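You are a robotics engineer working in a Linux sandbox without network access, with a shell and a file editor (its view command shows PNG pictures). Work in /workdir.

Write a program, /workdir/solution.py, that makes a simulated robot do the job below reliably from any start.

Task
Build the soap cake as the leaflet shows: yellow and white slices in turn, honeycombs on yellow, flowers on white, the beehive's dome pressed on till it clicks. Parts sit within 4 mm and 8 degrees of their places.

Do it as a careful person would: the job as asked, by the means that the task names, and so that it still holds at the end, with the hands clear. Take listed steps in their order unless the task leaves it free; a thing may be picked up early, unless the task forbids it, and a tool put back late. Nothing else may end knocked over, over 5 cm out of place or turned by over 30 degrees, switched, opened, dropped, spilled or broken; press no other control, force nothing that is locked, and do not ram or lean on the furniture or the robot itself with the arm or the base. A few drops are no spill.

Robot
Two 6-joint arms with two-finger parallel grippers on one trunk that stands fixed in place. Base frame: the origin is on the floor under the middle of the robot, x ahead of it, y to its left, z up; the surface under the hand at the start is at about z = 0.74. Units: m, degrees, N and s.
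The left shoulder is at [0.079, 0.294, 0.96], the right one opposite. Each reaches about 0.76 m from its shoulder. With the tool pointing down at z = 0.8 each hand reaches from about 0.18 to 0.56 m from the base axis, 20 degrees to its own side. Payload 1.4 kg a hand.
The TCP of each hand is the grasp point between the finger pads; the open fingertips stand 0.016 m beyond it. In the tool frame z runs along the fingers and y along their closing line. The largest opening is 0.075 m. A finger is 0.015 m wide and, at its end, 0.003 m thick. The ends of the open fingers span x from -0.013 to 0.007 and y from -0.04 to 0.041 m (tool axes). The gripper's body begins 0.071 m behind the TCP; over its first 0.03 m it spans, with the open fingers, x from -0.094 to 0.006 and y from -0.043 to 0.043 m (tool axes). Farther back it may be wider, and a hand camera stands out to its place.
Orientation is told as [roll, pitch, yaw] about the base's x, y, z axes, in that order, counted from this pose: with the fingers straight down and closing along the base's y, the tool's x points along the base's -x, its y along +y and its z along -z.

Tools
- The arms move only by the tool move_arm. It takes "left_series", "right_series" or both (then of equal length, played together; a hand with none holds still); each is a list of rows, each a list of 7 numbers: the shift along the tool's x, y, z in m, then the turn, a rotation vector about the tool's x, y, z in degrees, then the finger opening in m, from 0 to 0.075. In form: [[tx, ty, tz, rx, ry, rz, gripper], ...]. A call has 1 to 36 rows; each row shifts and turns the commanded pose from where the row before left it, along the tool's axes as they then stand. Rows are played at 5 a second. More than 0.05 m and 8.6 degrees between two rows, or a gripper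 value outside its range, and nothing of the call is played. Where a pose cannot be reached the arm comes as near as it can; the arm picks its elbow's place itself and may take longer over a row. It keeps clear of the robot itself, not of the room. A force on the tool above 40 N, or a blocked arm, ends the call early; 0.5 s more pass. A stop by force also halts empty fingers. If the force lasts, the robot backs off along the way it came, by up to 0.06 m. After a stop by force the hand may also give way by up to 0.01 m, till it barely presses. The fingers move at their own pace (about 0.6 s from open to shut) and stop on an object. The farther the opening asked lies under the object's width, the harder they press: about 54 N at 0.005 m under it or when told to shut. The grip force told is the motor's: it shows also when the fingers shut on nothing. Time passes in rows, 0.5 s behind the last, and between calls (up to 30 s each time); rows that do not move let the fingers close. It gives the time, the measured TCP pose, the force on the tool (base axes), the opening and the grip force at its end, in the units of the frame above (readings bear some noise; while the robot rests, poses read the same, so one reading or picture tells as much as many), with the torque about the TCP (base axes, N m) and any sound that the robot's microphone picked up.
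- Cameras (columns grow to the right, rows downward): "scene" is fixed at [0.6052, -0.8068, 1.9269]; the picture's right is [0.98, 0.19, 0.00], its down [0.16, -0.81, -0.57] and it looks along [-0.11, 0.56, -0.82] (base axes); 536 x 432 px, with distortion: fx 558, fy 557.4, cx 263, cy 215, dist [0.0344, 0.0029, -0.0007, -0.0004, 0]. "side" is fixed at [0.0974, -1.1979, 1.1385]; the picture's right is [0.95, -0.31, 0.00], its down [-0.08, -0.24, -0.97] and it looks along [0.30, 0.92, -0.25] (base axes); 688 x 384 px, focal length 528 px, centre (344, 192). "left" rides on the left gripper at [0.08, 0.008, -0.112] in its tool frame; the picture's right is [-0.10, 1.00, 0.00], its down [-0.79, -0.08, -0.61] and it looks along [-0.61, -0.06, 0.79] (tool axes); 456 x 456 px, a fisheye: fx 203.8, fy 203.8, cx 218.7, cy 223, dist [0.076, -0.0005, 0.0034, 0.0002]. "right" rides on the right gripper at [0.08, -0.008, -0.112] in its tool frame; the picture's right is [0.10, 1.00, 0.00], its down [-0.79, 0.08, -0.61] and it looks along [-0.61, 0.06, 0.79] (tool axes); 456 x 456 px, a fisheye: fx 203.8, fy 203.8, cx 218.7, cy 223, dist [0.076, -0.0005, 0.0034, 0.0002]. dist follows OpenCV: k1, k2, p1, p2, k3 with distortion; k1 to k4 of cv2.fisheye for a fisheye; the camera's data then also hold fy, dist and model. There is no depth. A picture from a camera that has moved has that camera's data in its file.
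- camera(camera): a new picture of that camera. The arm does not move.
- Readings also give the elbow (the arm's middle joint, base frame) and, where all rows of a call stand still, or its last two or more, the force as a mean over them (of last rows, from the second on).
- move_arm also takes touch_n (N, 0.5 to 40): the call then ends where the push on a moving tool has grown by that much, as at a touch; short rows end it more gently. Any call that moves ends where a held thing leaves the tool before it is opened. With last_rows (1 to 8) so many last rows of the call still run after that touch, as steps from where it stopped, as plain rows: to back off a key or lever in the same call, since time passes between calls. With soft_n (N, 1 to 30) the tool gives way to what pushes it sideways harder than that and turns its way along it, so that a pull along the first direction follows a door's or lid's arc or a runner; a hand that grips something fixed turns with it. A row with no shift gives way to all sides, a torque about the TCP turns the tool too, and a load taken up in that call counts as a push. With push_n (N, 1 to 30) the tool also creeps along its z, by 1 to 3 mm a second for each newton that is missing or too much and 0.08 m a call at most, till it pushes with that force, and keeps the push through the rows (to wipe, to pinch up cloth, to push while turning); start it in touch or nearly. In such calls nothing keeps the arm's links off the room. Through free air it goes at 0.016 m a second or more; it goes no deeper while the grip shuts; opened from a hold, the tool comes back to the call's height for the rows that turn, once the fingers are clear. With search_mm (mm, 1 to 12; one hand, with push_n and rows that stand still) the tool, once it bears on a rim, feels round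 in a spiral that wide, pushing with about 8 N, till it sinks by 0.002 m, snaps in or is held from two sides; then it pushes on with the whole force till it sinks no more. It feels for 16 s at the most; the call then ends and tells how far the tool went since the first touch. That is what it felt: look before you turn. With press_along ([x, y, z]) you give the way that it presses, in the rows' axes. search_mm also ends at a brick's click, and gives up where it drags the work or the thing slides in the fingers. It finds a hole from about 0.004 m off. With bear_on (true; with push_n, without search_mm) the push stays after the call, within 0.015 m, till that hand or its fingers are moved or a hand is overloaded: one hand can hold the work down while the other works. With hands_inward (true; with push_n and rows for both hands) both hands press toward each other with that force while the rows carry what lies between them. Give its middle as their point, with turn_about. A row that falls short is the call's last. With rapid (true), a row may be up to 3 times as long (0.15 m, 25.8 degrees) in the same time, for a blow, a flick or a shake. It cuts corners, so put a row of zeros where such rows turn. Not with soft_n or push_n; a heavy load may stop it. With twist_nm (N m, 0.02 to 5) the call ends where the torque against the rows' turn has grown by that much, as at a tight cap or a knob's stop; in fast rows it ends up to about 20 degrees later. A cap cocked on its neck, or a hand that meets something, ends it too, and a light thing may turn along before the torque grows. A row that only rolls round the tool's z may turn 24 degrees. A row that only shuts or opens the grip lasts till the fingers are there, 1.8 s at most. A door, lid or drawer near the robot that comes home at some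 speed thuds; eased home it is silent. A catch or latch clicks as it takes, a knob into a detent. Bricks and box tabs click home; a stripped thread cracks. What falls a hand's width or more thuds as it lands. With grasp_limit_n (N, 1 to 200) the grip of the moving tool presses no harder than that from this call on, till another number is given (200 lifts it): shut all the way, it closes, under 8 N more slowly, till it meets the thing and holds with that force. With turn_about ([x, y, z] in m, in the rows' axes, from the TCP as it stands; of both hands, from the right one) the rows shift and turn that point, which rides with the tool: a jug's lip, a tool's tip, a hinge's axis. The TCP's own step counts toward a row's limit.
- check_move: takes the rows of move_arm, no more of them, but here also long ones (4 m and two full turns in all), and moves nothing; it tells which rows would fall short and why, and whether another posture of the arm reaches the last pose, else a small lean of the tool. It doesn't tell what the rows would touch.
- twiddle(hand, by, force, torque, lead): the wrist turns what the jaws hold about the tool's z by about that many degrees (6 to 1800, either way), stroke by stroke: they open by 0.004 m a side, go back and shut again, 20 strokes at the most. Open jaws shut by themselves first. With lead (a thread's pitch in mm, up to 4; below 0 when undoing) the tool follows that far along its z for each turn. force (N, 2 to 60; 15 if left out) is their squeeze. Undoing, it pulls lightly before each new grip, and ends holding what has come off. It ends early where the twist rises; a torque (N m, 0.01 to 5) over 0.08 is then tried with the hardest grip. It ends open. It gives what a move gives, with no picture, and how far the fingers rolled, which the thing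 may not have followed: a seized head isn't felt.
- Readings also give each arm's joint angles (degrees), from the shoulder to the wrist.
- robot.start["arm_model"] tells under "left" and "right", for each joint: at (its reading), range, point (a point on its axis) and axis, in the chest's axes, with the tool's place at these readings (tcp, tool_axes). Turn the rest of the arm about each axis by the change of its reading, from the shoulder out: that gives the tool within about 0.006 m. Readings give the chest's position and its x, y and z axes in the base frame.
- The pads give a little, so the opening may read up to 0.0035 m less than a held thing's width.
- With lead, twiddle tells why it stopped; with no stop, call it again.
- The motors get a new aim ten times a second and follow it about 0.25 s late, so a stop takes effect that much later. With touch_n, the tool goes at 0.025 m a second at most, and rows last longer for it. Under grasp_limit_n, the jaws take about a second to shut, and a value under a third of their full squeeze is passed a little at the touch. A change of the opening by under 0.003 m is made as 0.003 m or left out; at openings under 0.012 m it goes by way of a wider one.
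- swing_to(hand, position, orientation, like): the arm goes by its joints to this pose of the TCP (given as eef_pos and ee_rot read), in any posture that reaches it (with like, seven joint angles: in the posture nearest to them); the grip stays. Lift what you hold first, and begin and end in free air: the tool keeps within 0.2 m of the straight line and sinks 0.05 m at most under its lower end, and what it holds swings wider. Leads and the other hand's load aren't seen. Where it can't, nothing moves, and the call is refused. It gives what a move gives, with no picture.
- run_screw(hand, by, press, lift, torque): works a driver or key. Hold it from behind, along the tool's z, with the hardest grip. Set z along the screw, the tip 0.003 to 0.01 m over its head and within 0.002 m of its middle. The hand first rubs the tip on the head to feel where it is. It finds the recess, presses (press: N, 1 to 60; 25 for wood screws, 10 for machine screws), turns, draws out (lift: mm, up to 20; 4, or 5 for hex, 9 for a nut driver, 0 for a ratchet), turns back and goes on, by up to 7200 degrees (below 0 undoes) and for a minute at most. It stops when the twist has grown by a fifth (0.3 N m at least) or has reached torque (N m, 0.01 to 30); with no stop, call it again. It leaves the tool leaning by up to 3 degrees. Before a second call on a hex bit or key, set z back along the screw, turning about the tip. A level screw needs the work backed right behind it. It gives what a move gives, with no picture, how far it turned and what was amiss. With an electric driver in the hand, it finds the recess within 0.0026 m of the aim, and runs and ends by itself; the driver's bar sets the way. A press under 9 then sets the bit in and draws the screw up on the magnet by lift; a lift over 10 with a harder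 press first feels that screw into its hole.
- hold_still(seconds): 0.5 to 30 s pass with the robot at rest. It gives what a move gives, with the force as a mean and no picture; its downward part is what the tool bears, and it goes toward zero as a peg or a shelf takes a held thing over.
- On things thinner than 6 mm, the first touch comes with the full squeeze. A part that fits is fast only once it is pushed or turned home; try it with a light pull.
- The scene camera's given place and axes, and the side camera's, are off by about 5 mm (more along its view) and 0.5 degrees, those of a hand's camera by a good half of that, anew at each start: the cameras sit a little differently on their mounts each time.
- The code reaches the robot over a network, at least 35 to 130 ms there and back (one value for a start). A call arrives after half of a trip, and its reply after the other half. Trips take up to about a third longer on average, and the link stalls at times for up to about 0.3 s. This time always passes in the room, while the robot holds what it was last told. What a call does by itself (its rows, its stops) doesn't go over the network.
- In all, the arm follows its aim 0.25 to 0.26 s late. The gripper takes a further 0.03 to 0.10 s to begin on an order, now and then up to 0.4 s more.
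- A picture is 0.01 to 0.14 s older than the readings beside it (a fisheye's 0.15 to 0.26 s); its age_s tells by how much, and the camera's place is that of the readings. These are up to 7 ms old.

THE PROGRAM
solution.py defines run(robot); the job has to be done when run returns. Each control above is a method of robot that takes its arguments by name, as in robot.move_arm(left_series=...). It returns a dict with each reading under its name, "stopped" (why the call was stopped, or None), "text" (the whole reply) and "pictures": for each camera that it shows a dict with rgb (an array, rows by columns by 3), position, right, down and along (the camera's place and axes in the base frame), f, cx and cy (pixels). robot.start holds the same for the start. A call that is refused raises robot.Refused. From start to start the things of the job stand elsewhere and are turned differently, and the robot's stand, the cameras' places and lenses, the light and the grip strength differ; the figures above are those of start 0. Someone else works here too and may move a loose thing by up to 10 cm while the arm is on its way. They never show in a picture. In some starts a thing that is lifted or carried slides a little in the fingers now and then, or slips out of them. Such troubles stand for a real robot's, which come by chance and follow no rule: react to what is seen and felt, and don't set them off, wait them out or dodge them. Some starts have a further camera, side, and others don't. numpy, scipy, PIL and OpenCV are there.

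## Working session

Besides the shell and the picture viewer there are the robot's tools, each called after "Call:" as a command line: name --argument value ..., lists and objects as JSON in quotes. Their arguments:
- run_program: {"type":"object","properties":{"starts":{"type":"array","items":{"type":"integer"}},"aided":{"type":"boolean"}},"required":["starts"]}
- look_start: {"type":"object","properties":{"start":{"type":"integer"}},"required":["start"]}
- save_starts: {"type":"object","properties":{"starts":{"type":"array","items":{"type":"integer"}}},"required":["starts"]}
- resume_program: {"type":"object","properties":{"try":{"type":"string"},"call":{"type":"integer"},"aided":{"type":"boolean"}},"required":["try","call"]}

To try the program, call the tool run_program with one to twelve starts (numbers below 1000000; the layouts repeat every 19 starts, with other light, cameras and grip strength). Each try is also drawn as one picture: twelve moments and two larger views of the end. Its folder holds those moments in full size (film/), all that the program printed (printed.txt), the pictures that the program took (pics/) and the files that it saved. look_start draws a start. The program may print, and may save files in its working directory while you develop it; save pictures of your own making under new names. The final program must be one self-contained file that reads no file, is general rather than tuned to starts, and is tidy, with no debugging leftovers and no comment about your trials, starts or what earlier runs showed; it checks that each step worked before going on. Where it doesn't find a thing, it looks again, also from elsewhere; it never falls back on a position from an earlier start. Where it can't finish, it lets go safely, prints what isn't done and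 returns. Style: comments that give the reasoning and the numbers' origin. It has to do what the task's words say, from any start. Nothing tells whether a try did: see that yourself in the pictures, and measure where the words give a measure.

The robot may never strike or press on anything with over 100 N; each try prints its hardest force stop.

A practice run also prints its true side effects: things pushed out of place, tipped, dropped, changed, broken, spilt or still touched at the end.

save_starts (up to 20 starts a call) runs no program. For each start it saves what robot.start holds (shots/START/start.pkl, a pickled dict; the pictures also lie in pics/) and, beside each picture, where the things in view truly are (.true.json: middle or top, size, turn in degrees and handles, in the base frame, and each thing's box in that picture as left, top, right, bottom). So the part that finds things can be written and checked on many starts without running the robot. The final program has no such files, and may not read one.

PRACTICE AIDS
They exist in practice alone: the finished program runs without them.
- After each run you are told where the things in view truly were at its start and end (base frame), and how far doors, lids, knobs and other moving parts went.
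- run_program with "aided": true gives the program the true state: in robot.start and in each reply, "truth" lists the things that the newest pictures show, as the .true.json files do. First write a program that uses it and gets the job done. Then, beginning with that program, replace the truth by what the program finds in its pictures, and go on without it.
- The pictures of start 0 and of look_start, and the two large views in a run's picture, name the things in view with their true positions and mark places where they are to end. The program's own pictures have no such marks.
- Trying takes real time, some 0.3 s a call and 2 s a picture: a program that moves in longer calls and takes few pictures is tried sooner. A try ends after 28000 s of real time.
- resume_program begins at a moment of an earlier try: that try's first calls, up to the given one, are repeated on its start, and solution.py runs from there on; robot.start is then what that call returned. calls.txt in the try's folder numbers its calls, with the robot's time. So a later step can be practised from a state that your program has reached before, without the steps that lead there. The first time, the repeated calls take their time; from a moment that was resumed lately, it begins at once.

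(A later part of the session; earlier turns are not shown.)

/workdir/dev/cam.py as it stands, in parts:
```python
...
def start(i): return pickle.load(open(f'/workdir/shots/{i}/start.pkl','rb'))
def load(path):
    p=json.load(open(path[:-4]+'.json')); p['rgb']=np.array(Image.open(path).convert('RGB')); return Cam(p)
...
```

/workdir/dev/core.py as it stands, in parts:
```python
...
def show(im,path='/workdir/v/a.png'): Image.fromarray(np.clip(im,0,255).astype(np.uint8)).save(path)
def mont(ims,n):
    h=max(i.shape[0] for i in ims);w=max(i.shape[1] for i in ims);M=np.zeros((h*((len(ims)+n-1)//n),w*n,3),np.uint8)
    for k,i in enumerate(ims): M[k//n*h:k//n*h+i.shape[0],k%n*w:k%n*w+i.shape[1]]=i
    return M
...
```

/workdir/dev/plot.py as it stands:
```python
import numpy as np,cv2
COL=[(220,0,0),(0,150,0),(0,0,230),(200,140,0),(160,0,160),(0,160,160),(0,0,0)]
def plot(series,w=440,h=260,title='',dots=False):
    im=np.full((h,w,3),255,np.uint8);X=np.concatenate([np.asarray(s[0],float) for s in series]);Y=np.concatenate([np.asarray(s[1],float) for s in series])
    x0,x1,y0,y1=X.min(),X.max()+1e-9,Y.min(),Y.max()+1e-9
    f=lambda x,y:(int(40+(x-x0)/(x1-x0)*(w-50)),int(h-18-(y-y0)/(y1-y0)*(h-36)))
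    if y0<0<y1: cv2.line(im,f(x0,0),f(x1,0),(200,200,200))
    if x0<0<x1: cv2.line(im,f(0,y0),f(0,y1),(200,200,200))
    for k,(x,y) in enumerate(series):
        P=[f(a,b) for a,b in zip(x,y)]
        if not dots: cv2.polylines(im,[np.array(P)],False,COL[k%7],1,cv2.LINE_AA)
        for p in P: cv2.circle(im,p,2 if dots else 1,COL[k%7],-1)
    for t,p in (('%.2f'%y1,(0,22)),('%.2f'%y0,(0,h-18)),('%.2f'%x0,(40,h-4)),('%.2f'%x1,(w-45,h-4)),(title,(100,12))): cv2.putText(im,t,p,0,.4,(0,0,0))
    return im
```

```bash
cd /workdir; cat src/00_head.py src/10_pose.py src/20_shapes.py
```

```text
"""Build the soap cake."""
import itertools

import cv2
import numpy as np
from scipy.spatial import ConvexHull
from scipy.spatial.transform import Rotation

MM = 0.001
DEG = np.pi / 180
UP = np.array([0.0, 0.0, 1.0])
TABLE = 0.74            # height of the table top, from the task
MAT = 6 * MM            # thickness of the two green mats
OPEN = 0.075            # widest opening of the fingers


# ---------------------------------------------------------------------------------------------
# Poses are 4 x 4 matrices. A twist is a small turn (rad) and a shift (m) of a named point.
# ---------------------------------------------------------------------------------------------

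def turn(vector):
    return cv2.Rodrigues(np.asarray(vector, float))[0]


def pose(position=(0, 0, 0), rotation=np.eye(3)):
    result = np.eye(4)
    result[:3, :3], result[:3, 3] = rotation, position
    return result


def flat_pose(position, yaw=0.0):
    return pose(position, turn(UP * yaw))


def inverse(frame):
    return pose(-frame[:3, :3].T @ frame[:3, 3], frame[:3, :3].T)


def carry(frame, points):
    return np.asarray(points) @ frame[:3, :3].T + frame[:3, 3]


def shifted(frame, shift):
    return pose(frame[:3, 3] + shift, frame[:3, :3])


def nudged(frame, twist):
    return pose(frame[:3, 3] + twist[3:], turn(twist[:3]) @ frame[:3, :3])


def twist_between(start, end):
    rotation = Rotation.from_matrix(end[:3, :3] @ start[:3, :3].T)
    return np.r_[rotation.as_rotvec(), end[:3, 3] - start[:3, 3]]


def lever(offset):
    """Matrix that tells a twist at a point that lies `offset` farther on."""
    result = np.eye(6)
    result[3:, :3] = np.cross(np.eye(3), offset).T
    return result


def twist_axes(rotation):
    """Matrix that tells a twist, given in these axes, in the outer axes."""
    return np.kron(np.eye(2), rotation)


def yaw_of(frame):
    return np.arctan2(frame[1, 0], frame[0, 0])


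def lean_of(frame):
    return np.arccos(np.clip(frame[2, 2], -1, 1))


def wrapped(angle, period=2 * np.pi):
    return (angle + period / 2) % period - period / 2


def length(vectors):
    return np.linalg.norm(vectors, axis=-1)


def unit(vectors):
    return vectors / (length(vectors)[..., None] + 1e-12)


def polar(radius, angles):
    return np.stack([radius * np.cos(angles), radius * np.sin(angles)], -1)


def circle(count, phase=0.0):
    return polar(1.0, phase + np.arange(count) * 2 * np.pi / count)


# ---------------------------------------------------------------------------------------------
# One arm, in a frame at shoulder height over its first axis. The figures are those of
# robot.start["arm_model"] with the upper arm upright, the forearm level and the tool down.
# ---------------------------------------------------------------------------------------------

DOWN = np.diag([-1.0, 1.0, -1.0])
JOINT_POINTS = np.array([[0, 0, 0], [0.02, 0, 0], [0.02, 0, 0.264],
                         [0.265, 0, 0.324], [0.265, 0, 0.25], [0.265, 0, 0.25]])
JOINT_AXES = np.array([[0, 0, 1.0], [0, 1, 0], [0, 1, 0], [0, 1, 0], [-1, 0, 0], [0, 0, -1]])
TOOL_AT_REST = pose([0.221, 0, 0.0837], DOWN)
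WRIST_IN_TOOL = np.array([-0.044, 0, -0.1663])
UPPER_ARM, WRIST_LINK = 0.264, 0.074
FOREARM, FOREARM_BEND = np.hypot(0.245, 0.06), np.arctan2(0.245, 0.06)
# The elbow's lower bound is where the arm is stretched; the others are the joints' ranges.
JOINT_LOW = np.array([-148, -88, -FOREARM_BEND / DEG, -178, -88, -118]) * DEG
JOINT_HIGH = np.array([148, 118, 85, -2, 88, 118]) * DEG


def tool_axes(heading, tilt):
    """Fingers that close level and lean from straight down by `tilt` toward `heading`."""
    return turn(UP * heading) @ turn([0, -tilt, 0]) @ DOWN


def forward(angles):
    """Tool pose, and a point and the direction of each joint's axis."""
    frame, points, axes = np.eye(4), [], []
    for point, axis, angle in zip(JOINT_POINTS, JOINT_AXES, angles):
        points.append(carry(frame, point))
        axes.append(frame[:3, :3] @ axis)
        rotation = turn(axis * angle)
        frame = frame @ pose(point - rotation @ point, rotation)
    return frame @ TOOL_AT_REST, np.array(points), np.array(axes)


def joint_twists(points, axes, at):
    return np.vstack([axes.T, np.cross(axes, at - points).T])


def backward(tool):
    """Joint angles for a tool pose, or None beyond the arm's length. The last two axes meet in
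    the wrist point, which lies in the plane of the three parallel joints."""
    wrist = carry(tool, WRIST_IN_TOOL)
    swivel = np.arctan2(wrist[1], wrist[0])
    rest = turn(-UP * swivel) @ tool[:3, :3] @ DOWN
    pitch = np.arctan2(rest[0, 2], rest[2, 2])
    bend, roll = np.arcsin(np.clip(rest[1, 2], -1, 1)), -np.arctan2(rest[1, 0], rest[1, 1])
    out = np.hypot(*wrist[:2]) + WRIST_LINK * np.sin(pitch) - JOINT_POINTS[1, 0]
    high = wrist[2] + WRIST_LINK * np.cos(pitch)
    cosine = (out ** 2 + high ** 2 - UPPER_ARM ** 2 - FOREARM ** 2) / (2 * UPPER_ARM * FOREARM)
    if abs(cosine) > 1:
        return None
    fold = np.arccos(cosine)
    shoulder = np.arctan2(out, high) - np.arctan2(FOREARM * np.sin(fold),
                                                  UPPER_ARM + FOREARM * cosine)
    elbow = fold - FOREARM_BEND
    return np.array([swivel, shoulder, elbow, pitch - shoulder - elbow, bend, roll])


def weight_torques(tool, points, axes):
    """Rough gravity torque (N m) at each joint; only its course over postures matters."""
    middles = [points[1:3].mean(0), points[2:4].mean(0), points[4] + 0.05 * tool[:3, 2]]
    torques = np.zeros(6)
    for middle, weight, last in zip(middles, (14.0, 10.0, 10.0), (2, 3, 5)):
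        torques[:last] += (axes[:last] * np.cross(middle - points[:last], -UP * weight)).sum(1)
    return torques


# ---------------------------------------------------------------------------------------------
# Shapes: the edges that a camera sees, and convex blocks that hide things and take up room.
# ---------------------------------------------------------------------------------------------

PLANES = 16     # every block is kept as this many planes, so that blocks can be stacked


class Blocks:
    """Convex blocks, each as the planes round it and as a ball that holds it."""

    def __init__(self, planes, middles, radii):
        self.planes, self.middles, self.radii = planes, middles, radii

    @staticmethod
    def around(point_sets):
        planes, middles, radii = [], [], []
        for points in point_sets:
            faces = np.unique(ConvexHull(points).equations.round(6), axis=0)
            planes.append(faces[np.arange(PLANES) % len(faces)])
            middles.append((points.min(0) + points.max(0)) / 2)
            radii.append(length(points - middles[-1]).max())
        return Blocks(np.array(planes), np.array(middles), np.array(radii))

    @staticmethod
    def joined(groups):
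        return Blocks(*(np.concatenate([getattr(group, name) for group in groups])
                        for name in ("planes", "middles", "radii")))

    def placed(self, frame):
        return Blocks(self.planes @ inverse(frame), carry(frame, self.middles), self.radii)

    def hide(self, eye, points, margin):
        """For each point and block: does the block, widened by margin, lie before the point?"""
        hidden = np.zeros((len(points), len(self.radii)), bool)
        sight, far = unit(points - eye), length(points - eye)
        along = sight @ (self.middles - eye).T
        aside = length(self.middles - eye) ** 2 - along ** 2
        near = (aside < (self.radii + margin) ** 2) & (along - self.radii < far[:, None])
        ray, block = np.nonzero(near)
        planes = self.planes[block]
        height = planes[..., :3] @ eye + planes[..., 3] - margin * length(planes[..., :2])
        rate = (planes[..., :3] * sight[ray, None]).sum(-1) + 1e-12
        enters = np.where(rate < 0, -height / rate, 0).max(1)
        leaves = np.where(rate > 0, -height / rate, 9).min(1)
        hidden[ray, block] = enters < np.minimum(leaves, far[ray] - 2 * margin - MM)
        return hidden

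    def clearance(self, points, enough=0.04):
        """Least distance from the points to any block (below zero inside), up to `enough`."""
        rough = length(points[:, None] - self.middles) - self.radii
        point, block = np.nonzero(rough < enough)
        planes = self.planes[block]
        heights = (planes[..., :3] * points[point, None]).sum(-1) + planes[..., 3]
        return heights.max(1).min(initial=enough)


def prism(outline, low, high):
    return np.array([[x, y, z] for x, y in outline for z in (low, high)], float)


class Shape:
    """Edge samples and blocks of one kind of thing. Sizes are given in mm."""
    SPACING = 2.5       # about 3 pixels at the distance of the fingertips
    CREASE = 52 * DEG   # blunter edges show only where they form the outline

    def __init__(self):
        self.samples, self.corners = [], []

    def line(self, start, end, faces=None, need=1, ridge=False, block=-1):
        """An edge between two faces. It shows when at least `need` of them face the camera; with
        need 0, when just one does."""
        start, end = np.asarray(start, float), np.asarray(end, float)
        faces = np.array([UP, -UP] if faces is None else faces)
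        count = int(np.ceil(length(end - start) / self.SPACING))
        for step in range(count):
            point = start + (end - start) * (step + 0.5) / count
            self.samples.append(np.r_[point * MM, (end - start) * MM / count, faces.ravel(),
                                      need, ridge, block])
        return self

    def loft(self, outline, profile, middle=(0, 0), block=None):
        """The outline, scaled and raised along a profile of (scale, height) pairs."""
        rings = np.array([np.c_[outline * scale + middle, np.full(len(outline), height)]
                          for scale, height in profile])
        ahead = np.roll(rings, -1, 1)
        faces = unit(np.cross(ahead[1:] - rings[:-1], rings[1:] - ahead[:-1]))
        own = -1 if block is None else len(self.corners)

        def edge(start, end, left, right):
            sharp = left @ right < np.cos(self.CREASE)
            hollow = np.cross(left, right) @ (end - start) < 0
            if sharp or not hollow and left @ right < 0.9999:
                self.line(start, end, [left, right], sharp * (1 + hollow), block=own)

        for band, corner in itertools.product(range(len(faces)), range(len(outline))):
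            edge(rings[band, corner], rings[band + 1, corner],
                 faces[band, corner - 1], faces[band, corner])
            if band:
                edge(rings[band, corner], ahead[band, corner],
                     faces[band, corner], faces[band - 1, corner])
        if block is not None:
            self.block(block, profile[0][1], profile[-1][1])
        return self

    def lathe(self, profile, count=32):
        widest = max(radius for radius, _ in profile)
        return self.loft(circle(count), profile, block=circle(12) * widest * 1.02)

    def peg(self, radius, foot, top, tip, taper):
        return self.lathe([(radius, foot), (radius, top - taper), (tip, top), (0, top)], 12)

    def mark(self, outline, height, side=1):
        """An outline drawn on a top face (or, with side -1, on a bottom face)."""
        for start, end in zip(outline, np.roll(outline, -1, 0)):
            self.line([*start, height], [*end, height], [UP * side, UP * side], block=0)
        return self

    def block(self, outline, low, high):
        self.corners.append(prism(outline, low, high) * MM)
        return self

    def done(self):
        data = np.array(self.samples)
        self.points, self.steps, self.left, self.right = np.split(data[:, :12], 4, 1)
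        self.need, self.ridge, self.own = data[:, 12], data[:, 13] > 0, data[:, 14].astype(int)
        self.blocks = Blocks.around(self.corners) if self.corners else None
        return self


# The parts' sizes (mm) were measured in close pictures from the hand cameras. Each part has its
# origin in the middle of its foot, under its peg or hole; its x points outward on the cake.
G = dict(floor=9., rim=17., rin=90., rib=12., cpr=5., cpt=3., cph=25.,
         sx0=-31., sx1=24., sw0=10., sw1=30.5, sh=42., pegr=3., pegt=1.8, pegh=55., hole=3.4,
         hr=17., dot=10.3, dotr=4.3, fd=10.8, fr=5.2,
         b0=21., b1=23., bh=14., s0=16.5, s1=18.5, s_h=14., v0=23., v1=25., vh=60., vs=98.,
         d0=11., d1=13.3, d2=12., d3=8.5, d4=4., dh=20.)


def barrel(waist, belly, low, high):
    return [(waist + (belly - waist) * np.sin(part * np.pi), low + (high - low) * part)
            for part in (0, 0.2, 0.5, 0.8, 1)]


def make_shapes(g):
    shapes = {}
    shape = Shape().loft(circle(96), [(0, 0), (102, 0), (102, g['rim']), (g['rin'], g['rim']),
                                      (g['rin'], g['floor']), (0, g['floor'])],
                         block=circle(12) * 102)
    shape.corners[0] = prism(circle(12) * 102, 0, g['floor']) * MM
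    shape.peg(g['cpr'], g['floor'], g['cph'], g['cpt'], 6)
    for way in circle(8, np.pi / 8):
        shape.line([*way * 39, g['rib']], [*way * 86, g['rib']], ridge=True, block=0)
    for one, other in zip(circle(12), np.roll(circle(12), 1, 0)):
        shape.block([one * 92, one * 103, other * 92, other * 103], g['floor'], g['rim'])
    shapes['plate'] = shape.done()
    angles = np.linspace(-1, 1, 9) * np.arcsin(g['sw1'] / 85)
    outline = np.vstack([[g['sx0'], -g['sw0']], polar(85, angles) + [g['sx1'] - 85, 0], [g['sx0'], g['sw0']]])
    shapes['slice'] = Shape().loft(outline, [(0, 0), (1, 0), (1, g['sh']), (0, g['sh'])], block=outline).peg(g['pegr'], g['sh'], g['pegh'], g['pegt'], 3).done()
    shape = Shape().loft(circle(6) * g['hr'], [(0, 0), (1, 0), (1, 14), (0, 14)], block=circle(6) * 17)
    for way in circle(6):
        shape.mark(way * g['dot'] + circle(6) * g['dotr'], 13.5)
    shapes['comb'] = shape.mark(circle(12) * g['hole'], 14).done()
    half = np.pi / 8 + np.arcsin(g['fd'] * np.sin(np.pi / 8) / g['fr'])
    outline = np.vstack([polar(g['fd'], a) + polar(g['fr'], a + np.linspace(-half, half, 5)[:-1]) for a in np.arange(8) * np.pi / 4])
    shapes['flower'] = Shape().loft(outline, [(0, 0), (1, 0), (1, 14), (0, 14)], block=circle(8) * 17).mark(circle(12) * g['hole'], 14).done()
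    for name, a, b, h in (('big', 'b0', 'b1', 'bh'), ('small', 's0', 's1', 's_h')):
        shapes[name] = Shape().lathe([(0, 0), *barrel(g[a], g[b], 0, g[h]), (0, g[h])]).mark(circle(12) * g['hole'], g[h]).done()
    h = g['vh'] / 4
    shapes['hive'] = Shape().lathe([(0, 0)] + [p for k in range(4) for p in barrel(g['v0'], g['v1'], k * h, k * h + h)[k > 0:]] + [(0, 4 * h)]).peg(g['pegr'], 4 * h, g['vs'], g['pegt'], 3).done()
    h = g['dh']
    shapes['dome'] = Shape().lathe([(0, 0), (g['d0'], 0), (g['d1'], .2 * h), (g['d1'], .4 * h), (g['d2'], .62 * h), (g['d3'], .86 * h), (g['d4'], h), (0, h)]).done()
    return shapes
```

```bash
cd /workdir; cat src/30_view.py dev/core.py dev/base1.py dev/e6.py dev/ld.py
```

```text
# ---------------------------------------------------------------------------------------------
# Pictures from the hand cameras
# ---------------------------------------------------------------------------------------------

class View:
    """One fisheye picture, with maps of its edges. `frame` is where the camera is thought to be."""
    ZOOM = 2        # edges are looked up in an enlarged picture, to find them between pixels

    def __init__(self, picture, frame):
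        self.rgb, self.frame = picture["rgb"], frame
        self.focal = np.array([picture["f"], picture["fy"]])
        self.centre = np.array([picture["cx"], picture["cy"]])
        self.bulge = np.r_[picture["dist"][3::-1], 1.0]
        image = self.rgb.astype(np.float32) / 255
        self.colour = cv2.GaussianBlur(image, (0, 0), 0.8)
        # The lens leaves the corners black; their border is no edge of any thing.
        lit = cv2.GaussianBlur(image.max(2), (0, 0), 1.0) > 0.035
        spans = cv2.convexHull(np.argwhere(lit)[:, ::-1].astype(np.int32))
        self.lit = cv2.erode(cv2.fillConvexPoly(np.zeros(lit.shape, np.uint8), spans, 1),
                             np.ones((11, 11), np.uint8), borderValue=0)
        large = cv2.resize(image, None, fx=self.ZOOM, fy=self.ZOOM, interpolation=cv2.INTER_CUBIC)
        large = cv2.GaussianBlur(large, (0, 0), 0.6 * self.ZOOM)
        across = cv2.Sobel(large, cv2.CV_32F, 1, 0, scale=self.ZOOM / 8)
        down = cv2.Sobel(large, cv2.CV_32F, 0, 1, scale=self.ZOOM / 8)
        gold = (large[..., 0] - large[..., 2]) / (large.sum(2) + 0.1)
        gold = cv2.GaussianBlur(gold, (0, 0), self.ZOOM) - cv2.blur(gold, (31, 31))
        self.maps = np.dstack([(across * across).sum(2), (across * down).sum(2),
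                               (down * down).sum(2), gold])
        # Most of a picture is bare table, so the median slope is the camera's grain.
        slopes = np.sqrt(self.maps[::4, ::4, 0] + self.maps[::4, ::4, 2])
        self.grain = max(2.0 * np.median(slopes[self.lit[::2, ::2] > 0]), 0.008)

    @property
    def eye(self):
        return self.frame[:3, 3]

    def project(self, points):
        local = (points - self.eye) @ self.frame[:3, :3]
        off_axis = length(local[..., :2]) + 1e-12
        angle = np.arctan2(off_axis, local[..., 2])
        radius = angle * np.polyval(self.bulge, angle ** 2)
        return local[..., :2] * (radius / off_axis)[..., None] * self.focal + self.centre

    def sight(self, pixels):
        plane = (pixels - self.centre) / self.focal
        radius = length(plane) + 1e-12
        angle = radius
        for _ in range(10):
            angle = radius / np.polyval(self.bulge, angle ** 2)
        local = np.concatenate([plane * (np.sin(angle) / radius)[..., None],
                                np.cos(angle)[..., None]], -1)
        return local @ self.frame[:3, :3].T

    def on_level(self, pixels, height):
        sight = self.sight(pixels)
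        return self.eye + sight * ((height - self.eye[2]) / np.minimum(sight[..., 2:], -1e-6))

    def shows(self, pixels):
        return self.look_up(self.lit, pixels, cv2.INTER_NEAREST) > 0

    @staticmethod
    def look_up(image, pixels, method=cv2.INTER_LINEAR):
        grid = pixels.astype(np.float32).reshape(len(pixels), -1, 2)
        values = cv2.remap(image, grid, None, method)
        return values.reshape(pixels.shape[:-1] + image.shape[2:])

    def strength(self, pixels, normals, ridge):
        """How clear an edge with this normal (or a gold ridge) is at each pixel; 1 is faint."""
        xx, xy, yy, gold = np.moveaxis(self.look_up(self.maps, (pixels + 0.5) * self.ZOOM - 0.5),
                                       -1, 0)
        nx, ny = normals.astype(np.float32).T[..., None]
        across = np.maximum(xx * nx * nx + 2 * xy * nx * ny + yy * ny * ny, 0)
        step = np.sqrt(across) - 0.7 * np.sqrt(np.maximum(xx + yy - across, 0))
        return np.maximum(np.where(ridge[:, None], gold / 0.025, step / self.grain), 0)


class Outline:
    """The edge samples of a shape that a view should show."""
    WORTH = 10      # the errors of one edge's samples go together: so many count as independent
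    BLUR = 0.25     # pixels, the error of such a sample

    def __init__(self, view, shape, frame, others=None):
        self.view, self.shape = view, shape
        eye = carry(inverse(frame), view.eye)
        toward = unit(eye - shape.points)
        facing = np.stack([(toward * shape.left).sum(1), (toward * shape.right).sum(1)])
        count = (facing > 0).sum(0)
        keep = np.where(shape.need == 0, count == 1, count >= shape.need)
        keep &= (shape.need == 0) | (facing.max(0) > 0.12)      # not on a face seen edge-on
        self.take(np.flatnonzero(keep), frame)
        self.whole = self.weights.sum()
        keep = view.shows(self.pixels) if len(self.index) else np.zeros(0, bool)
        if shape.blocks is not None:
            hidden = shape.blocks.hide(eye, self.points, 0.3 * MM)
            keep &= ~(hidden & (self.own[:, None] != np.arange(hidden.shape[1]))).any(1)
        if others is not None:
            keep &= ~others.hide(view.eye, carry(frame, self.points), 1.2 * MM).any(1)
        self.take(self.index[keep], frame)
        self.size = self.weights.sum()      # length in pixels

    def take(self, index, frame):
        self.index, self.points = index, self.shape.points[index]
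        self.ridge, self.own = self.shape.ridge[index], self.shape.own[index]
        self.place(frame)

    def place(self, frame):
        self.world = carry(frame, self.points)
        self.pixels = self.view.project(self.world)
        steps = self.view.project(self.world + self.shape.steps[self.index] @ frame[:3, :3].T)
        steps -= self.pixels
        self.weights = np.minimum(length(steps), 4.0)
        self.normals = unit(steps[:, ::-1] * [-1, 1])

    def scores(self, shifts):
        """Share of the outline that meets an edge, for each shift in the picture."""
        some = slice(None, None, 1 + len(self.index) // 200)
        strength = self.view.strength(self.pixels[some, None] + shifts, self.normals[some],
                                      self.ridge[some])
        return self.weights[some] @ (strength / (1 + strength)) / self.weights[some].sum()

    def gaps(self, reach):
        """Distance (pixels) from each sample to the likeliest edge, and how clear that is."""
        steps = np.arange(-np.ceil(2.5 * reach + 1), np.ceil(2.5 * reach + 1) + 0.1, 0.5)
        strength = self.view.strength(
            self.pixels[:, None] + self.normals[:, None] * steps[:, None], self.normals, self.ridge)
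        before, here, after = strength[:, :-2], strength[:, 1:-1], strength[:, 2:]
        clear = ((here > before) & (here >= after)) * here ** 2 / (1 + here ** 2)
        best = (clear * np.exp(-0.5 * (steps[1:-1] / reach) ** 2)).argmax(1)
        pick = np.arange(len(best)), best
        bend = np.minimum(before[pick] - 2 * here[pick] + after[pick], -1e-6)
        between = np.clip(0.25 * (before[pick] - after[pick]) / bend, -0.25, 0.25)
        return steps[best + 1] + between, clear[pick]

    def rates(self, origin):
        """Pixels that each sample moves along its normal for a twist at the origin."""
        moved = self.view.project(self.world[:, None] + np.eye(3) * 1e-5) - self.pixels[:, None]
        slope = (moved * self.normals[:, None]).sum(-1) / 1e-5
        return np.hstack([np.cross(self.world - origin, slope), slope])


class Fit:
    """Lays a shape over a picture, starting from a pose with a known doubt (6 x 6 covariance).
    Gives the twist to the best pose, what the picture tells about it, and a score from 0 to 1."""

    def __init__(self, view, shape, frame, doubt, others=None, period=2 * np.pi):
        self.view, self.shape, self.start, self.others = view, shape, frame, others
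        self.doubt = doubt + np.diag([0.2 * DEG] * 3 + [0.2 * MM] * 3) ** 2
        self.twist, self.score, self.size, self.share = np.zeros(6), 0.0, 0.0, 0.0
        self.frame = frame
        outline = Outline(view, shape, frame, others)
        if outline.size > 20:
            self.search(outline, period)
            self.refine()

    def search(self, outline, period):
        """Tries all shifts in the picture, and turns about the vertical, within the doubt."""
        view, middle = self.view, outline.world.mean(0)
        rates = (view.project(middle + np.eye(3) * 1e-5) - view.project(middle)).T / 1e-5
        rates = rates @ lever(middle - self.start[:3, 3])[3:]
        spread = rates @ self.doubt @ rates.T + 0.5 * np.eye(2)
        reach = np.minimum(np.ceil(3.5 * np.sqrt(np.diag(spread))), 22)
        shifts = np.stack(np.meshgrid(*(np.arange(-r, r + 1) for r in reach)), -1).reshape(-1, 2)
        oddness = (shifts @ np.linalg.inv(spread) * shifts).sum(1)
        shifts, oddness = shifts[oddness < 14], oddness[oddness < 14]
        yaw_doubt = np.sqrt(self.doubt[2, 2])
        count = int(min(3 * yaw_doubt, period / 2) / (7 * DEG) + 0.3)
        best = -1.0
        for yaw in np.arange(-count, count + 1) * 7 * DEG:
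            twist = np.r_[0, 0, yaw, 0, 0, 0]
            turned = outline if yaw == 0 else Outline(view, self.shape, nudged(self.start, twist),
                                                      self.others)
            if turned.size < 20:
                continue
            scores = turned.scores(shifts) - 0.006 * (oddness + (yaw / yaw_doubt) ** 2)
            if scores.max() > best:
                best = scores.max()
                self.twist = twist + self.doubt @ rates.T @ np.linalg.solve(
                    spread - 0.4 * np.eye(2), shifts[scores.argmax()])

    def refine(self):
        prior = np.linalg.inv(self.doubt)
        for step, reach in enumerate((2.0, 1.5, 1.2, 1.0, 0.8, 0.8, 0.8)):
            self.frame = nudged(self.start, self.twist)
            if step in (0, 3):
                outline = Outline(self.view, self.shape, self.frame, self.others)
                if outline.size < 20:
                    return
            outline.place(self.frame)
            gaps, clear = outline.gaps(reach)
            weights = outline.weights * clear / (1 + (gaps / (0.6 * reach)) ** 2) ** 2
            # Long outlines have more independent stretches, about as the root of their length.
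            weights *= outline.WORTH / outline.BLUR ** 2 / np.sqrt(150 * outline.size)
            rates = outline.rates(self.frame[:3, 3])
            self.information = rates.T * weights @ rates
            self.pull = rates.T @ (weights * gaps) + self.information @ self.twist
            self.twist = np.linalg.solve(self.information + prior, self.pull)
        self.frame, self.outline = nudged(self.start, self.twist), outline
        self.size, self.share = outline.size, outline.size / outline.whole
        self.score = outline.weights @ (clear * np.exp(-gaps ** 2)) / outline.weights.sum()
        self.oddness = self.twist @ prior @ self.twist


import glob,pickle,json,sys,time
for f in sorted(glob.glob('/workdir/src/*.py')): exec(compile(open(f).read(),f,'exec'))
from PIL import Image
np.set_printoptions(precision=2,suppress=True,linewidth=170)
def show(im,path='/workdir/v/a.png'): Image.fromarray(np.clip(im,0,255).astype(np.uint8)).save(path)
def mont(ims,n):
    h=max(i.shape[0] for i in ims);w=max(i.shape[1] for i in ims);M=np.zeros((h*((len(ims)+n-1)//n),w*n,3),np.uint8)
    for k,i in enumerate(ims): M[k//n*h:k//n*h+i.shape[0],k%n*w:k%n*w+i.shape[1]]=i
    return M
def camframe(p):
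    u,_,v=np.linalg.svd(np.array([p['right'],p['down'],p['along']],float).T);return pose(p['position'],u@v)
def overlay(view,outlines,centre=None,half=45,k=4,text=''):
    if centre is None: x0,y0,w,h=0,0,456,300
    else: x0,y0,w,h=int(centre[0])-half,int(centre[1])-half,2*half,2*half
    im=cv2.warpAffine(view.rgb,np.array([[k,0,-k*x0],[0,k,-k*y0]],float),(int(w*k),int(h*k)),flags=cv2.INTER_CUBIC)
    for j,o in enumerate(outlines):
        for u in (o.pixels if hasattr(o,'pixels') else o): 
            q=tuple(np.round((u-[x0,y0])*k).astype(int));col=[(255,0,0),(0,255,255),(0,0,255),(0,255,0),(255,0,255)][j%5]
            cv2.rectangle(im,q,(q[0]+(k>2),q[1]+(k>2)),col,-1)
    cv2.putText(im,text,(2,12),0,.42,(255,255,255));return im
import numpy as np, pickle, time
from scipy.spatial.transform import Rotation as Rot
R0=np.diag([-1.,1,-1])
def rpy2R(rpy): return Rot.from_euler('xyz',rpy,degrees=True).as_matrix()@R0
def R2rpy(R): return Rot.from_matrix(R@R0.T).as_euler('xyz',degrees=True)
LOG=[]
class Arm:
    def __init__(s,robot,side):
        s.r=robot; s.side=side; s.last=robot.start
        s.p=np.array(robot.start[side+'_eef_pos']); s.R=rpy2R(robot.start[side+'_ee_rot']); s.g=0.075
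    def meas(s):
        return np.array(s.last[s.side+'_eef_pos']), rpy2R(s.last[s.side+'_ee_rot'])
    def rows(s,p,R,g,step=0.04,ang=8.):
        p=np.array(p,float)
        rv=Rot.from_matrix(s.R.T@R).as_rotvec()
        n=int(max(1,np.ceil(np.linalg.norm(p-s.p)/step),np.ceil(np.degrees(np.linalg.norm(rv))/ang)))
        out=[];Rk=s.R
        for k in range(n):
            out.append(list(Rk.T@(p-s.p)/n)+list(np.degrees(rv)/n)+[g])
            Rk=Rk@Rot.from_rotvec(rv/n).as_matrix()
        return [[float(x) for x in r] for r in out]
    def go(s,p=None,R=None,g=None,step=0.04,ang=8.,wait=0,tag='',**kw):
        p=s.p if p is None else np.array(p,float); R=s.R if R is None else R; g=s.g if g is None else g
        rows=s.rows(p,R,g,step,ang)+[[0,0,0,0,0,0,g]]*wait
        t=time.time()
        for i in range(0,len(rows),36):
            s.last=s.r.move_arm(**{s.side+'_series':rows[i:i+36]},**kw)
        s.p,s.R,s.g=p,R,g
        m,Rm=s.meas()
        if tag[:1]=='f' or s.last['stopped'] or np.linalg.norm(m-p)>.012: print(tag,s.side,'cmd',np.round(p,4),'err mm',np.round((m-p)*1e3,1),'rot err',np.round(Rot.from_matrix(Rm@R.T).as_rotvec(degrees=True),1),'F',s.last[s.side+'_ft_force'],'w',s.last[s.side+'_width'],s.last['stopped'],list(s.last['pictures']),'%.1fs'%(time.time()-t))
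        LOG.append(dict(tag=tag,side=s.side,p=p,R=R,rep={k:v for k,v in s.last.items()}))
        return s.last
    def pic(s,tag='',cam=None):
        r=s.r.camera(camera=cam or s.side)
        LOG.append(dict(tag=tag,side=s.side,p=s.p,R=s.R,rep=dict(r)))
        return r
def save(): pickle.dump(LOG,open('log.pkl','wb'))
import numpy as np
from scipy.spatial.transform import Rotation as Rot
R0=np.diag([-1.,1,-1])
PTS=np.array([[0,0,0],[.02,0,0],[.02,0,.264],[.265,0,.324],[.265,0,.25],[.265,0,.25]])
AX=np.array([[0,0,1.],[0,1,0],[0,1,0],[0,1,0],[-1,0,0],[0,0,-1]])
TCP0=np.array([.221,0,.0837])
BASE={'left':np.array([.06,.3,.96]),'right':np.array([.06,-.3,.96])}
LO=np.radians([-148,-88,-88,-178,-88,-118]);HI=np.radians([148,118,85,-2,88,118])
def rv(v): return Rot.from_rotvec(v).as_matrix()
def canon(side,q):
    q=np.array(q,float)[[0,1,3,4,5,6]]-[0,0,90,90,90,0]
    if side=='left': q*=[-1,1,1,1,-1,-1]
    return np.radians(q)
def chain(side,a):
    R=np.eye(3);t=BASE[side].copy();P=[];A=[]
    for j in range(6):
        P.append(t+R@PTS[j]);A.append(R@AX[j]);Rj=rv(AX[j]*a[j]);t=t+R@(PTS[j]-Rj@PTS[j]);R=R@Rj
    return t+R@TCP0,R@R0,np.array(P),np.array(A)
def fk(side,a): return chain(side,a)[:2]
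def ik(side,p,R):
    W=np.array(p)-.1663*R[:,2]-.044*R[:,0]-BASE[side]
    a1=np.arctan2(W[1],W[0]);M=rv([0,0,-a1])@R@R0
    s,a5,a6=Rot.from_matrix(M).as_euler('YXZ');a5=-a5;a6=-a6
    r=np.hypot(W[0],W[1])+.074*np.sin(s)-.02;z=W[2]+.074*np.cos(s)
    l1=.264;l2=np.hypot(.245,.06);c=(r*r+z*z-l1*l1-l2*l2)/(2*l1*l2)
    if abs(c)>1: return None
    e=np.arccos(c);a2=np.arctan2(r,z)-np.arctan2(l2*np.sin(e),l1+l2*c);a3=e-np.arctan2(.245,.06)
    a=np.array([a1,a2,a3,s-a2-a3,a5,a6])
    return a if np.all(a>LO) and np.all(a<HI) else None
def HT(h,t,roll=0): return Rot.from_euler('xyz',[roll,-t,h],degrees=True).as_matrix()@R0
def azim(side,p): return np.degrees(np.arctan2(p[1]-BASE[side][1],p[0]-BASE[side][0]))
from core import *
import ld
V=ld.pickle.load(open('/workdir/runs/005_start5/log.pkl','rb'))
P=[(e['tag'],list(e['rep']['pictures'].values())[0]) for e in V if e['rep']['pictures']]
t=time.time();S=make_shapes(G);print(time.time()-t,{k:len(s.points) for k,s in S.items()})
X={'flower':('flower',[.485,-.237,.746],-95),'honey':('comb',[.556,-.204,.746],-125),'ring':('small',[.536,-.087,.746],0),'dome':('dome',[.645,-.144,.74],0),'hive':('hive',[.645,-.063,.74],0),'ringA':('big',[.262,.018,.74],0),'yellow':('slice',[.442,.447,.746],0),'plate':('plate',[.49,.055,.74],0),'white':('slice',[.524,.231,.746],178)}
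ims=[];J=[]
for i in (14,15,16,17,18,19,20,21,22,23,24,25,29,30,31,32,33,34):
    tag,p=P[i];t=time.time();v=View(p,camframe(p));t1=time.time();k,x,yaw=X[tag]
    f=Fit(v,S[k],flat_pose(x,yaw*DEG),np.diag([3*DEG,3*DEG,(60 if k=='slice' else 5)*DEG,.008,.008,.005])**2)
    print(tag,'%.2f %.2f'%(t1-t,time.time()-t1),round(v.grain,3),round(f.score,2),int(f.size),f.twist[:3]/DEG,f.twist[3:]/MM)
    h={'plate':150,'hive':75,'slice':50}.get(k,37.5)
    ims.append(overlay(v,[f.outline],f.outline.pixels.mean(0),int(h),150/h));J.append((k,p,f.frame))
pickle.dump(J,open('/workdir/dev/fits5.pkl','wb'))
show(mont(ims,6))
from cam import *
from kin import *
np.set_printoptions(precision=3,suppress=True,linewidth=170)
def views(run):
    V=[];last=None
    for e in pickle.load(open(f'/workdir/runs/{run}/log.pkl','rb')):
        r=e['rep']
        if 'time_s' in r: last=r
        else:
            for s,p in r['pictures'].items():
                c=Cam(p);c.side=s;c.rep=last;c.tag=e['tag'];V.append(c)
    return V
def mont(ims,n):
    h=max(i.shape[0] for i in ims);w=max(i.shape[1] for i in ims);M=np.zeros((h*((len(ims)+n-1)//n),w*n,3),np.uint8)
    for k,i in enumerate(ims): M[k//n*h:k//n*h+i.shape[0],k%n*w:k%n*w+i.shape[1]]=i
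    return M
def up(im,k): return cv2.resize(im,None,fx=k,fy=k,interpolation=cv2.INTER_CUBIC)
```

View /workdir/start0/pics/000_scene.png

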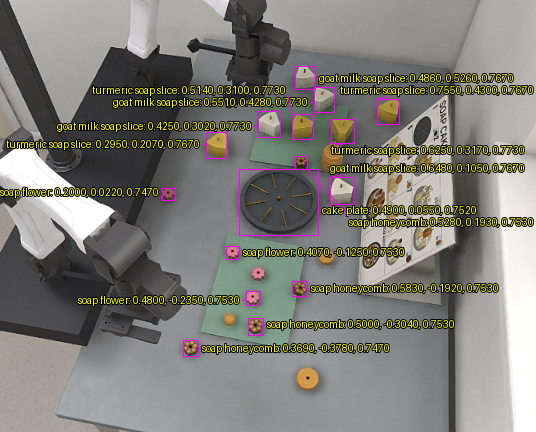

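```bash
cd /workdir/dev; python e6.py; cat e3.py e2.py; ls ../runs ../runs/005_start5 ../runs/005_start5/pics | head -80
```

```text
0.18231749534606934 {'plate': 2096, 'slice': 451, 'comb': 204, 'flower': 332, 'big': 588, 'small': 588, 'hive': 2136, 'dome': 640}
flower 0.19 0.06 0.019 0.72 175 [ 0.907 -1.146 -0.199] [ 0.765 -0.289 -3.577]
flower 0.12 0.07 0.019 0.49 444 [ 0.304 -4.126  0.009] [1.686 1.957 3.724]
honey 0.11 0.06 0.019 0.68 481 [ 0.98  -1.575  0.693] [3.092 3.592 0.03 ]
honey 0.09 0.05 0.021 0.7 479 [ 1.176 -0.863  0.774] [2.539 2.247 5.437]
ring 0.10 0.06 0.02 0.74 284 [ 1.237 -0.755 -0.676] [-1.557  2.03   4.045]
ring 0.09 0.04 0.02 0.72 290 [ 1.351 -2.189 -0.848] [-1.682  4.997  7.23 ]
dome 0.09 0.03 0.021 0.71 116 [ 0.088 -1.481  1.147] [0.418 3.518 6.484]
dome 0.10 0.02 0.02 0.65 133 [ 0.551  0.654 -0.605] [2.819 4.972 6.831]
hive 0.10 0.05 0.022 0.45 442 [ 1.172 -2.877  0.843] [2.467 8.134 9.718]
hive 0.11 0.05 0.021 0.45 439 [ 0.005 -1.106  0.267] [5.243 9.986 8.568]
ringA 0.11 0.06 0.019 0.72 292 [ 1.649 -1.451  0.657] [-4.505  5.227  6.576]
ringA 0.10 0.04 0.02 0.68 297 [ 2.097 -1.255  0.409] [-4.601  5.765 10.926]
yellow 0.10 0.65 0.011 0.19 374 [-0.561  1.186 29.05 ] [ 2.503 -2.645  1.069]
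yellow 0.09 0.66 0.014 0.28 435 [ 0.393  2.171 15.809] [ 1.008 -4.788 -0.878]
white 0.10 0.63 0.016 0.93 342 [-1.129  0.668  2.065] [-0.618  0.216 -6.55 ]
white 0.09 0.66 0.016 0.62 385 [0.081 1.537 4.804] [-5.323 -2.028 -3.559]
plate 0.11 0.10 0.016 0.8 1803 [-0.65   3.247  1.587] [-2.197 -1.28   0.195]
plate 0.10 0.11 0.018 0.28 1771 [-0.258 -0.085  5.514] [ 0.226 -3.38   2.971]
from ld import *
from plot import *
D=pickle.load(open('../runs/006_start3/fr.pkl','rb'))
def best(s,r):
    a=canon(s,r[s+'_joint angles']);p,R,P,A=chain(s,a);Rm=Rot.from_euler('xyz',r[s+'_ee_rot'],degrees=True).as_matrix()@R0
    J=np.vstack([A.T/np.radians(.05),np.cross(A,p-P).T/1e-4,np.eye(6)/np.radians(.05)]);y=np.r_[Rot.from_matrix(Rm@R.T).as_rotvec()/np.radians(.05),(r[s+'_eef_pos']-p)/1e-4,np.zeros(6)]
    return a+np.linalg.lstsq(J,y,rcond=None)[0]
ims=[]
for s in ('left','right'):
    for j in range(5):
        E=[(np.degrees(a[s]),np.degrees(best(s,r))) for t,a,r in D if t==j];c=np.array([e[0] for e in E]);m=np.array([e[1] for e in E])
        ims.append(plot([(np.arange(40),(m-c)[:,k] if k!=j else m[:,j]-c[-1,j]) for k in range(6)]+[(np.arange(40),c[:,j]-c[-1,j])],360,260,f'{s} {j}'))
for s in ('left','right'):
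    E=[(np.degrees(a[s]),np.degrees(best(s,r))) for t,a,r in D if t=='r'];c=np.array([e[0] for e in E]);m=np.array([e[1] for e in E])
    for j in range(5): ims.append(plot([((c[1:]-m[:-1])[:,j],(m[1:]-m[:-1])[:,j])],360,260,f'{s} {j} move vs cmd-meas',True))
show(mont(ims,5))
for i,(t,a,r) in enumerate(D):
    if t=='z':
        for s in ('left','right'): print(s,np.degrees(best(s,r)-best(s,D[i-1][2])).round(2),np.degrees(best(s,r)-a[s]).round(2),(np.array(r[s+'_eef_pos'])-D[i-1][2][s+'_eef_pos'])*1e3)
for s in ('left','right'):
    e=np.array([np.array(r[s+'_eef_pos'])-fk(s,a[s])[0] for t,a,r in D if t=='r'])*1e3;print(e.mean(0),e.std(0))
    print(np.array([np.degrees(best(s,r)-canon(s,r[s+'_joint angles'])) for t,a,r in D]).std(0))
print(np.diff([r['time_s'] for t,a,r in D])[:20])
from kin import *
import pickle
np.set_printoptions(precision=2,suppress=True,linewidth=170)
D=pickle.load(open('cal0.pkl','rb'))
def feats(side,rep,R0_,t0,prev,opts):
    a=canon(side,rep[side+'_joint angles']);p,R,P,A=chain(side,a)
    J=np.vstack([A.T,np.cross(A,t0-P).T])
    com=[(P[1]+P[2])/2,(P[2]+P[3])/2,P[4]+R@[0,0,.05]];ms=[1.4,1.0,1.0]
    tau=np.zeros(6)
    for j in range(1,6):
        for k in range(3):
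            if j<=k+1 or k==2: tau[j]+=A[j]@np.cross(com[k]-P[j],[0,0,-9.81*ms[k]])
    F=[J*np.radians(2)];nm=['off']*6
    F.append(np.block([[R*np.radians(.4),np.zeros((3,3))],[np.zeros((3,3)),R*.003]]));nm+=['mount']*6
    if 'g' in opts: F.append((J*tau)[:,1:5]*np.radians([.3,.3,1,1]));nm+=['g']*4
    if 'b' in opts: F.append(J*np.sign(a-prev)*np.radians(.5));nm+=['b']*6
    if 's' in opts: F.append(J*(a-[0,.5,0,-1,0,0])*.02);nm+=['s']*6
    if 'base' in opts: F.append(np.vstack([np.hstack([np.eye(3)*.01,np.zeros((3,3))]),np.hstack([np.cross(np.eye(3),t0-BASE[side]).T*.01,np.eye(3)*.003])]));nm+=['base']*6
    if 'len' in opts: F.append(np.vstack([np.zeros((3,3)),np.array([P[2]-P[1],P[3]-P[2],p-P[4]]).T*.01]));nm+=['len']*3
    return np.hstack(F),a,nm,J
for side in ('left','right'):
  for opts in ([],['g'],['b'],['s'],['base'],['len'],['g','b'],['g','base'],['g','b','base'],['g','b','s','base','len']):
    X=[];Y=[];W=[];prev=np.zeros(6);JJ=[];FF=[]
    for s,rep,Ra,ta,Rb,tb,H in D:
        if s!=side: continue
        F,prev,nm,J=feats(s,rep,Ra,ta,prev,opts)
        y=np.r_[Rot.from_matrix(Rb@Ra.T).as_rotvec(),tb-ta]
        # express at plate centre
        M=np.eye(6);M[3:,:3]=np.cross(np.eye(3),np.array([.49,.055,.75])-ta).T
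        X.append(M@F);Y.append(M@y)
    X=np.array(X);Y=np.array(Y);S=np.r_[[np.radians(.25)]*3,.0005,.0005,.0005]
    w=np.ones(len(X))
    for it in range(5):
        A=(X/S[:,None]*w[:,None,None]).reshape(-1,X.shape[2]);b=(Y/S*w[:,None]).ravel()
        x=np.linalg.solve(A.T@A+np.eye(A.shape[1]),A.T@b);r=Y-X@x;w=1/np.sqrt(1+((r/S)**2).mean(1)/4)
    mad=1.48*np.median(np.abs(r),0)
    print(side,opts,np.degrees(mad[:3]),mad[3:]*1e3)
    if len(opts) in(0,3): print('    ',{n:x[np.array(nm)==n] for n in dict.fromkeys(nm)})
../runs:
002_start0
003_start0
004_start0
005_start5
006_start3
007_start8
008_start8

../runs/005_start5:
calls.txt
film
film.png
log.pkl
pics
printed.txt
solution.py

../runs/005_start5/pics:
000_left.json
000_left.png
000_right.json
000_right.png
000_scene.json
000_scene.png
000_side.json
000_side.png
002_left.json
002_left.png
004_left.json
004_left.png
006_left.json
006_left.png
009_left.json
009_left.png
011_left.json
011_left.png
015_right.json
015_right.png
017_right.json
017_right.png
019_right.json
019_right.png
022_right.json
022_right.png
024_right.json
024_right.png
026_right.json
026_right.png
029_right.json
029_right.png
032_right.json
032_right.png
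035_right.json
035_right.png
041_right.json
041_right.png
044_right.json
044_right.png
047_right.json
047_right.png
050_right.json
050_right.png
053_right.json
053_right.png
056_right.json
056_right.png
059_right.json
059_right.png
061_right.json
061_right.png
065_right.json
065_right.png
067_right.json
067_right.png
072_right.json
072_right.png
074_right.json
074_right.png
078_left.json
```

View /workdir/v/a.png

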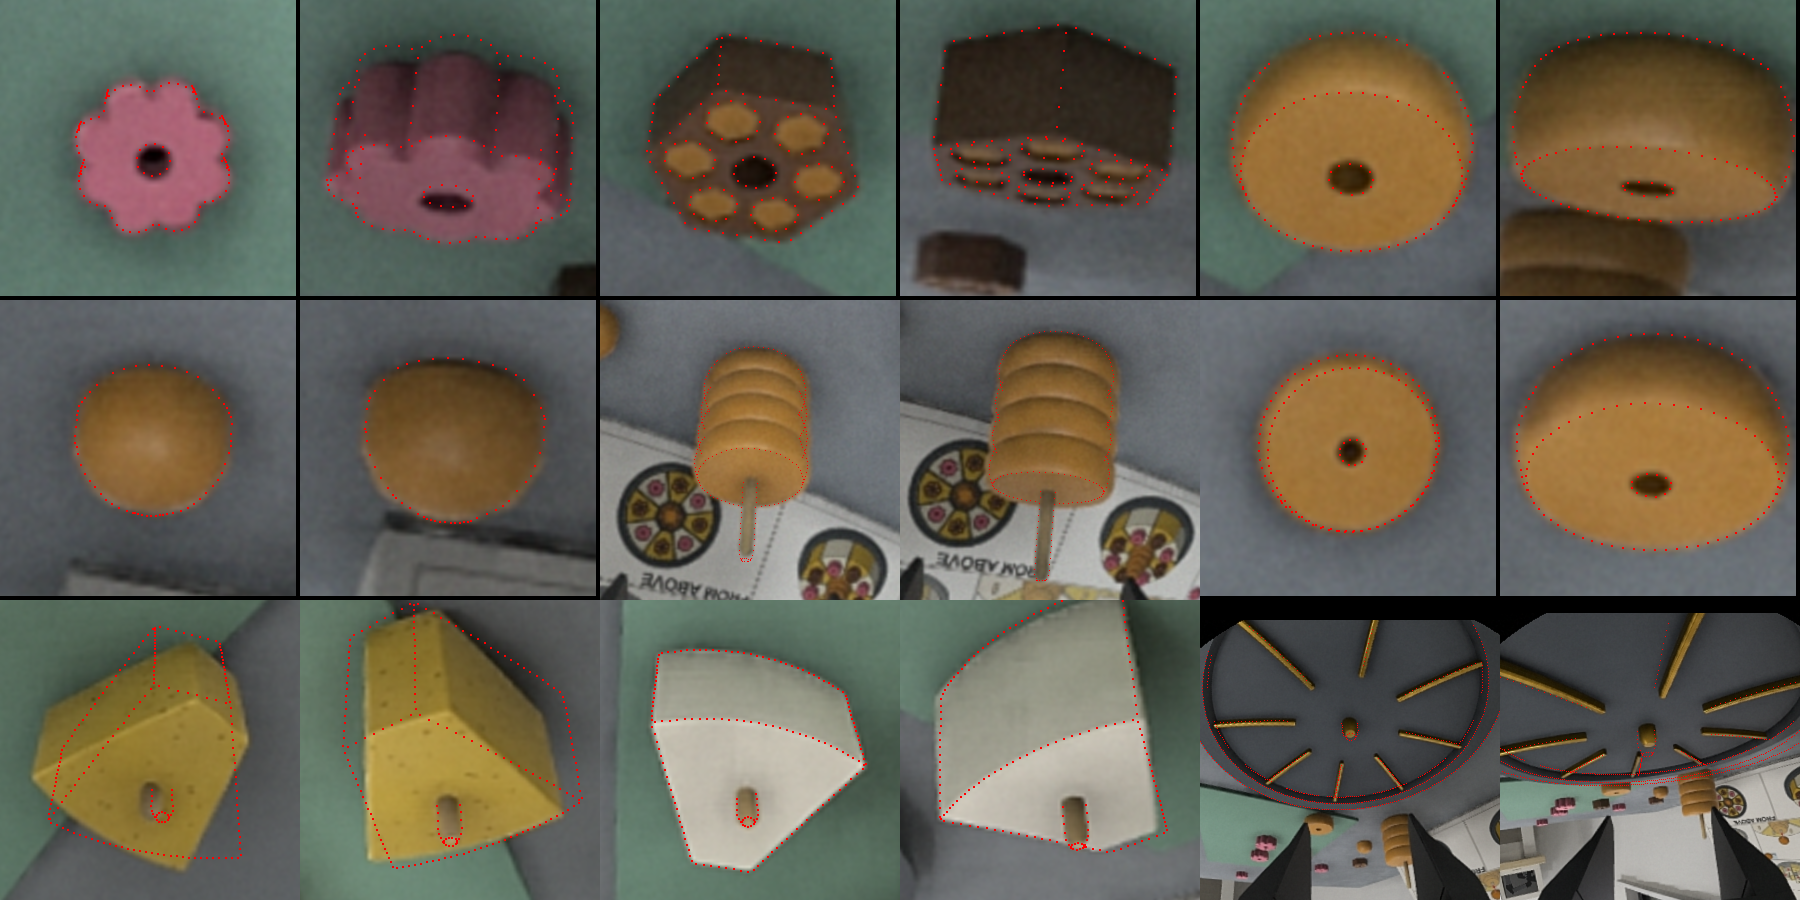

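```bash
cd /workdir/dev; cat > t1.py <<'E'
from core import *
V=pickle.load(open('/workdir/runs/005_start5/log.pkl','rb'))
P=[(e['tag'],list(e['rep']['pictures'].values())[0]) for e in V if e['rep']['pictures']]
print(P[0][1].keys())
show(mont([P[i][1]['rgb'] for i in (0,2,4,5,7,9,15,18)],4))
s=pickle.load(open('/workdir/shots/0/start.pkl','rb'))
print(s.keys()); print({k:v for k,v in s['pictures']['left'].items() if k!='rgb'})
print(s['arm_model']['left'])
E
python t1.py; ls ../v
```

```text
dict_keys(['position', 'right', 'down', 'along', 'f', 'cx', 'cy', 'fy', 'dist', 'model', 'age_s', 'rgb'])
dict_keys(['stopped', 'text', 'time_s', 'left_eef_pos', 'left_ee_rot', 'left_ft_force', 'left_wrist_torque', 'left_width', 'left_finger_force', 'left_joint angles', 'left_elbow', 'right_eef_pos', 'right_ee_rot', 'right_ft_force', 'right_wrist_torque', 'right_width', 'right_finger_force', 'right_joint angles', 'right_elbow', 'chest position', 'chest axes', 'pictures', 'arm_model'])
{'position': array([0.26, 0.22, 1.07]), 'right': array([ 0.11,  0.99, -0.01]), 'down': array([ 0.78, -0.08,  0.62]), 'along': array([ 0.61, -0.07, -0.79]), 'f': 203.8, 'cx': 218.7, 'cy': 223.0, 'fy': 203.8, 'dist': array([ 0.08, -0.  ,  0.  ,  0.  ]), 'model': 'fisheye', 'age_s': 0.167}
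{'at': [16.27, 13.61, 0.0, 93.77, 72.2, 89.62, 15.68], 'range': [[-148.0, 173.0], [-88.0, 118.0], [0.0, 0.0], [2.0, 175.0], [-88.0, 88.0], [2.0, 178.0], [-118.0, 118.0]], 'point': [[0.06, 0.3, -0.0409], [0.0792, 0.2944, 0.0], [0.0792, 0.2944, 0.0], [0.1388, 0.277, 0.2566], [0.3805, 0.2065, 0.2407], [0.4189, 0.1953, 0.167], [0.3812, 0.206, 0.1314]], 'axis': [[0.0, 0.0, -1.0], [0.2801, 0.96, 0.0], [0.0, 0.0, 0.0], [0.2801, 0.96, 0.0], [0.2801, 0.96, 0.0], [0.9599, -0.2801, 0.0074], [-0.0052, 0.0084, 1.0]], 'slides': [False, False, False, False, False, False, False], 'tcp': [0.3379, 0.2054, 0.0001], 'tool_axes': [[-0.9999, 0.0102, -0.0053], [0.0103, 0.9999, -0.0084], [0.0052, -0.0084, -1.0]]}
a.png
b.png
m0.png
m1.png
m2.png
```

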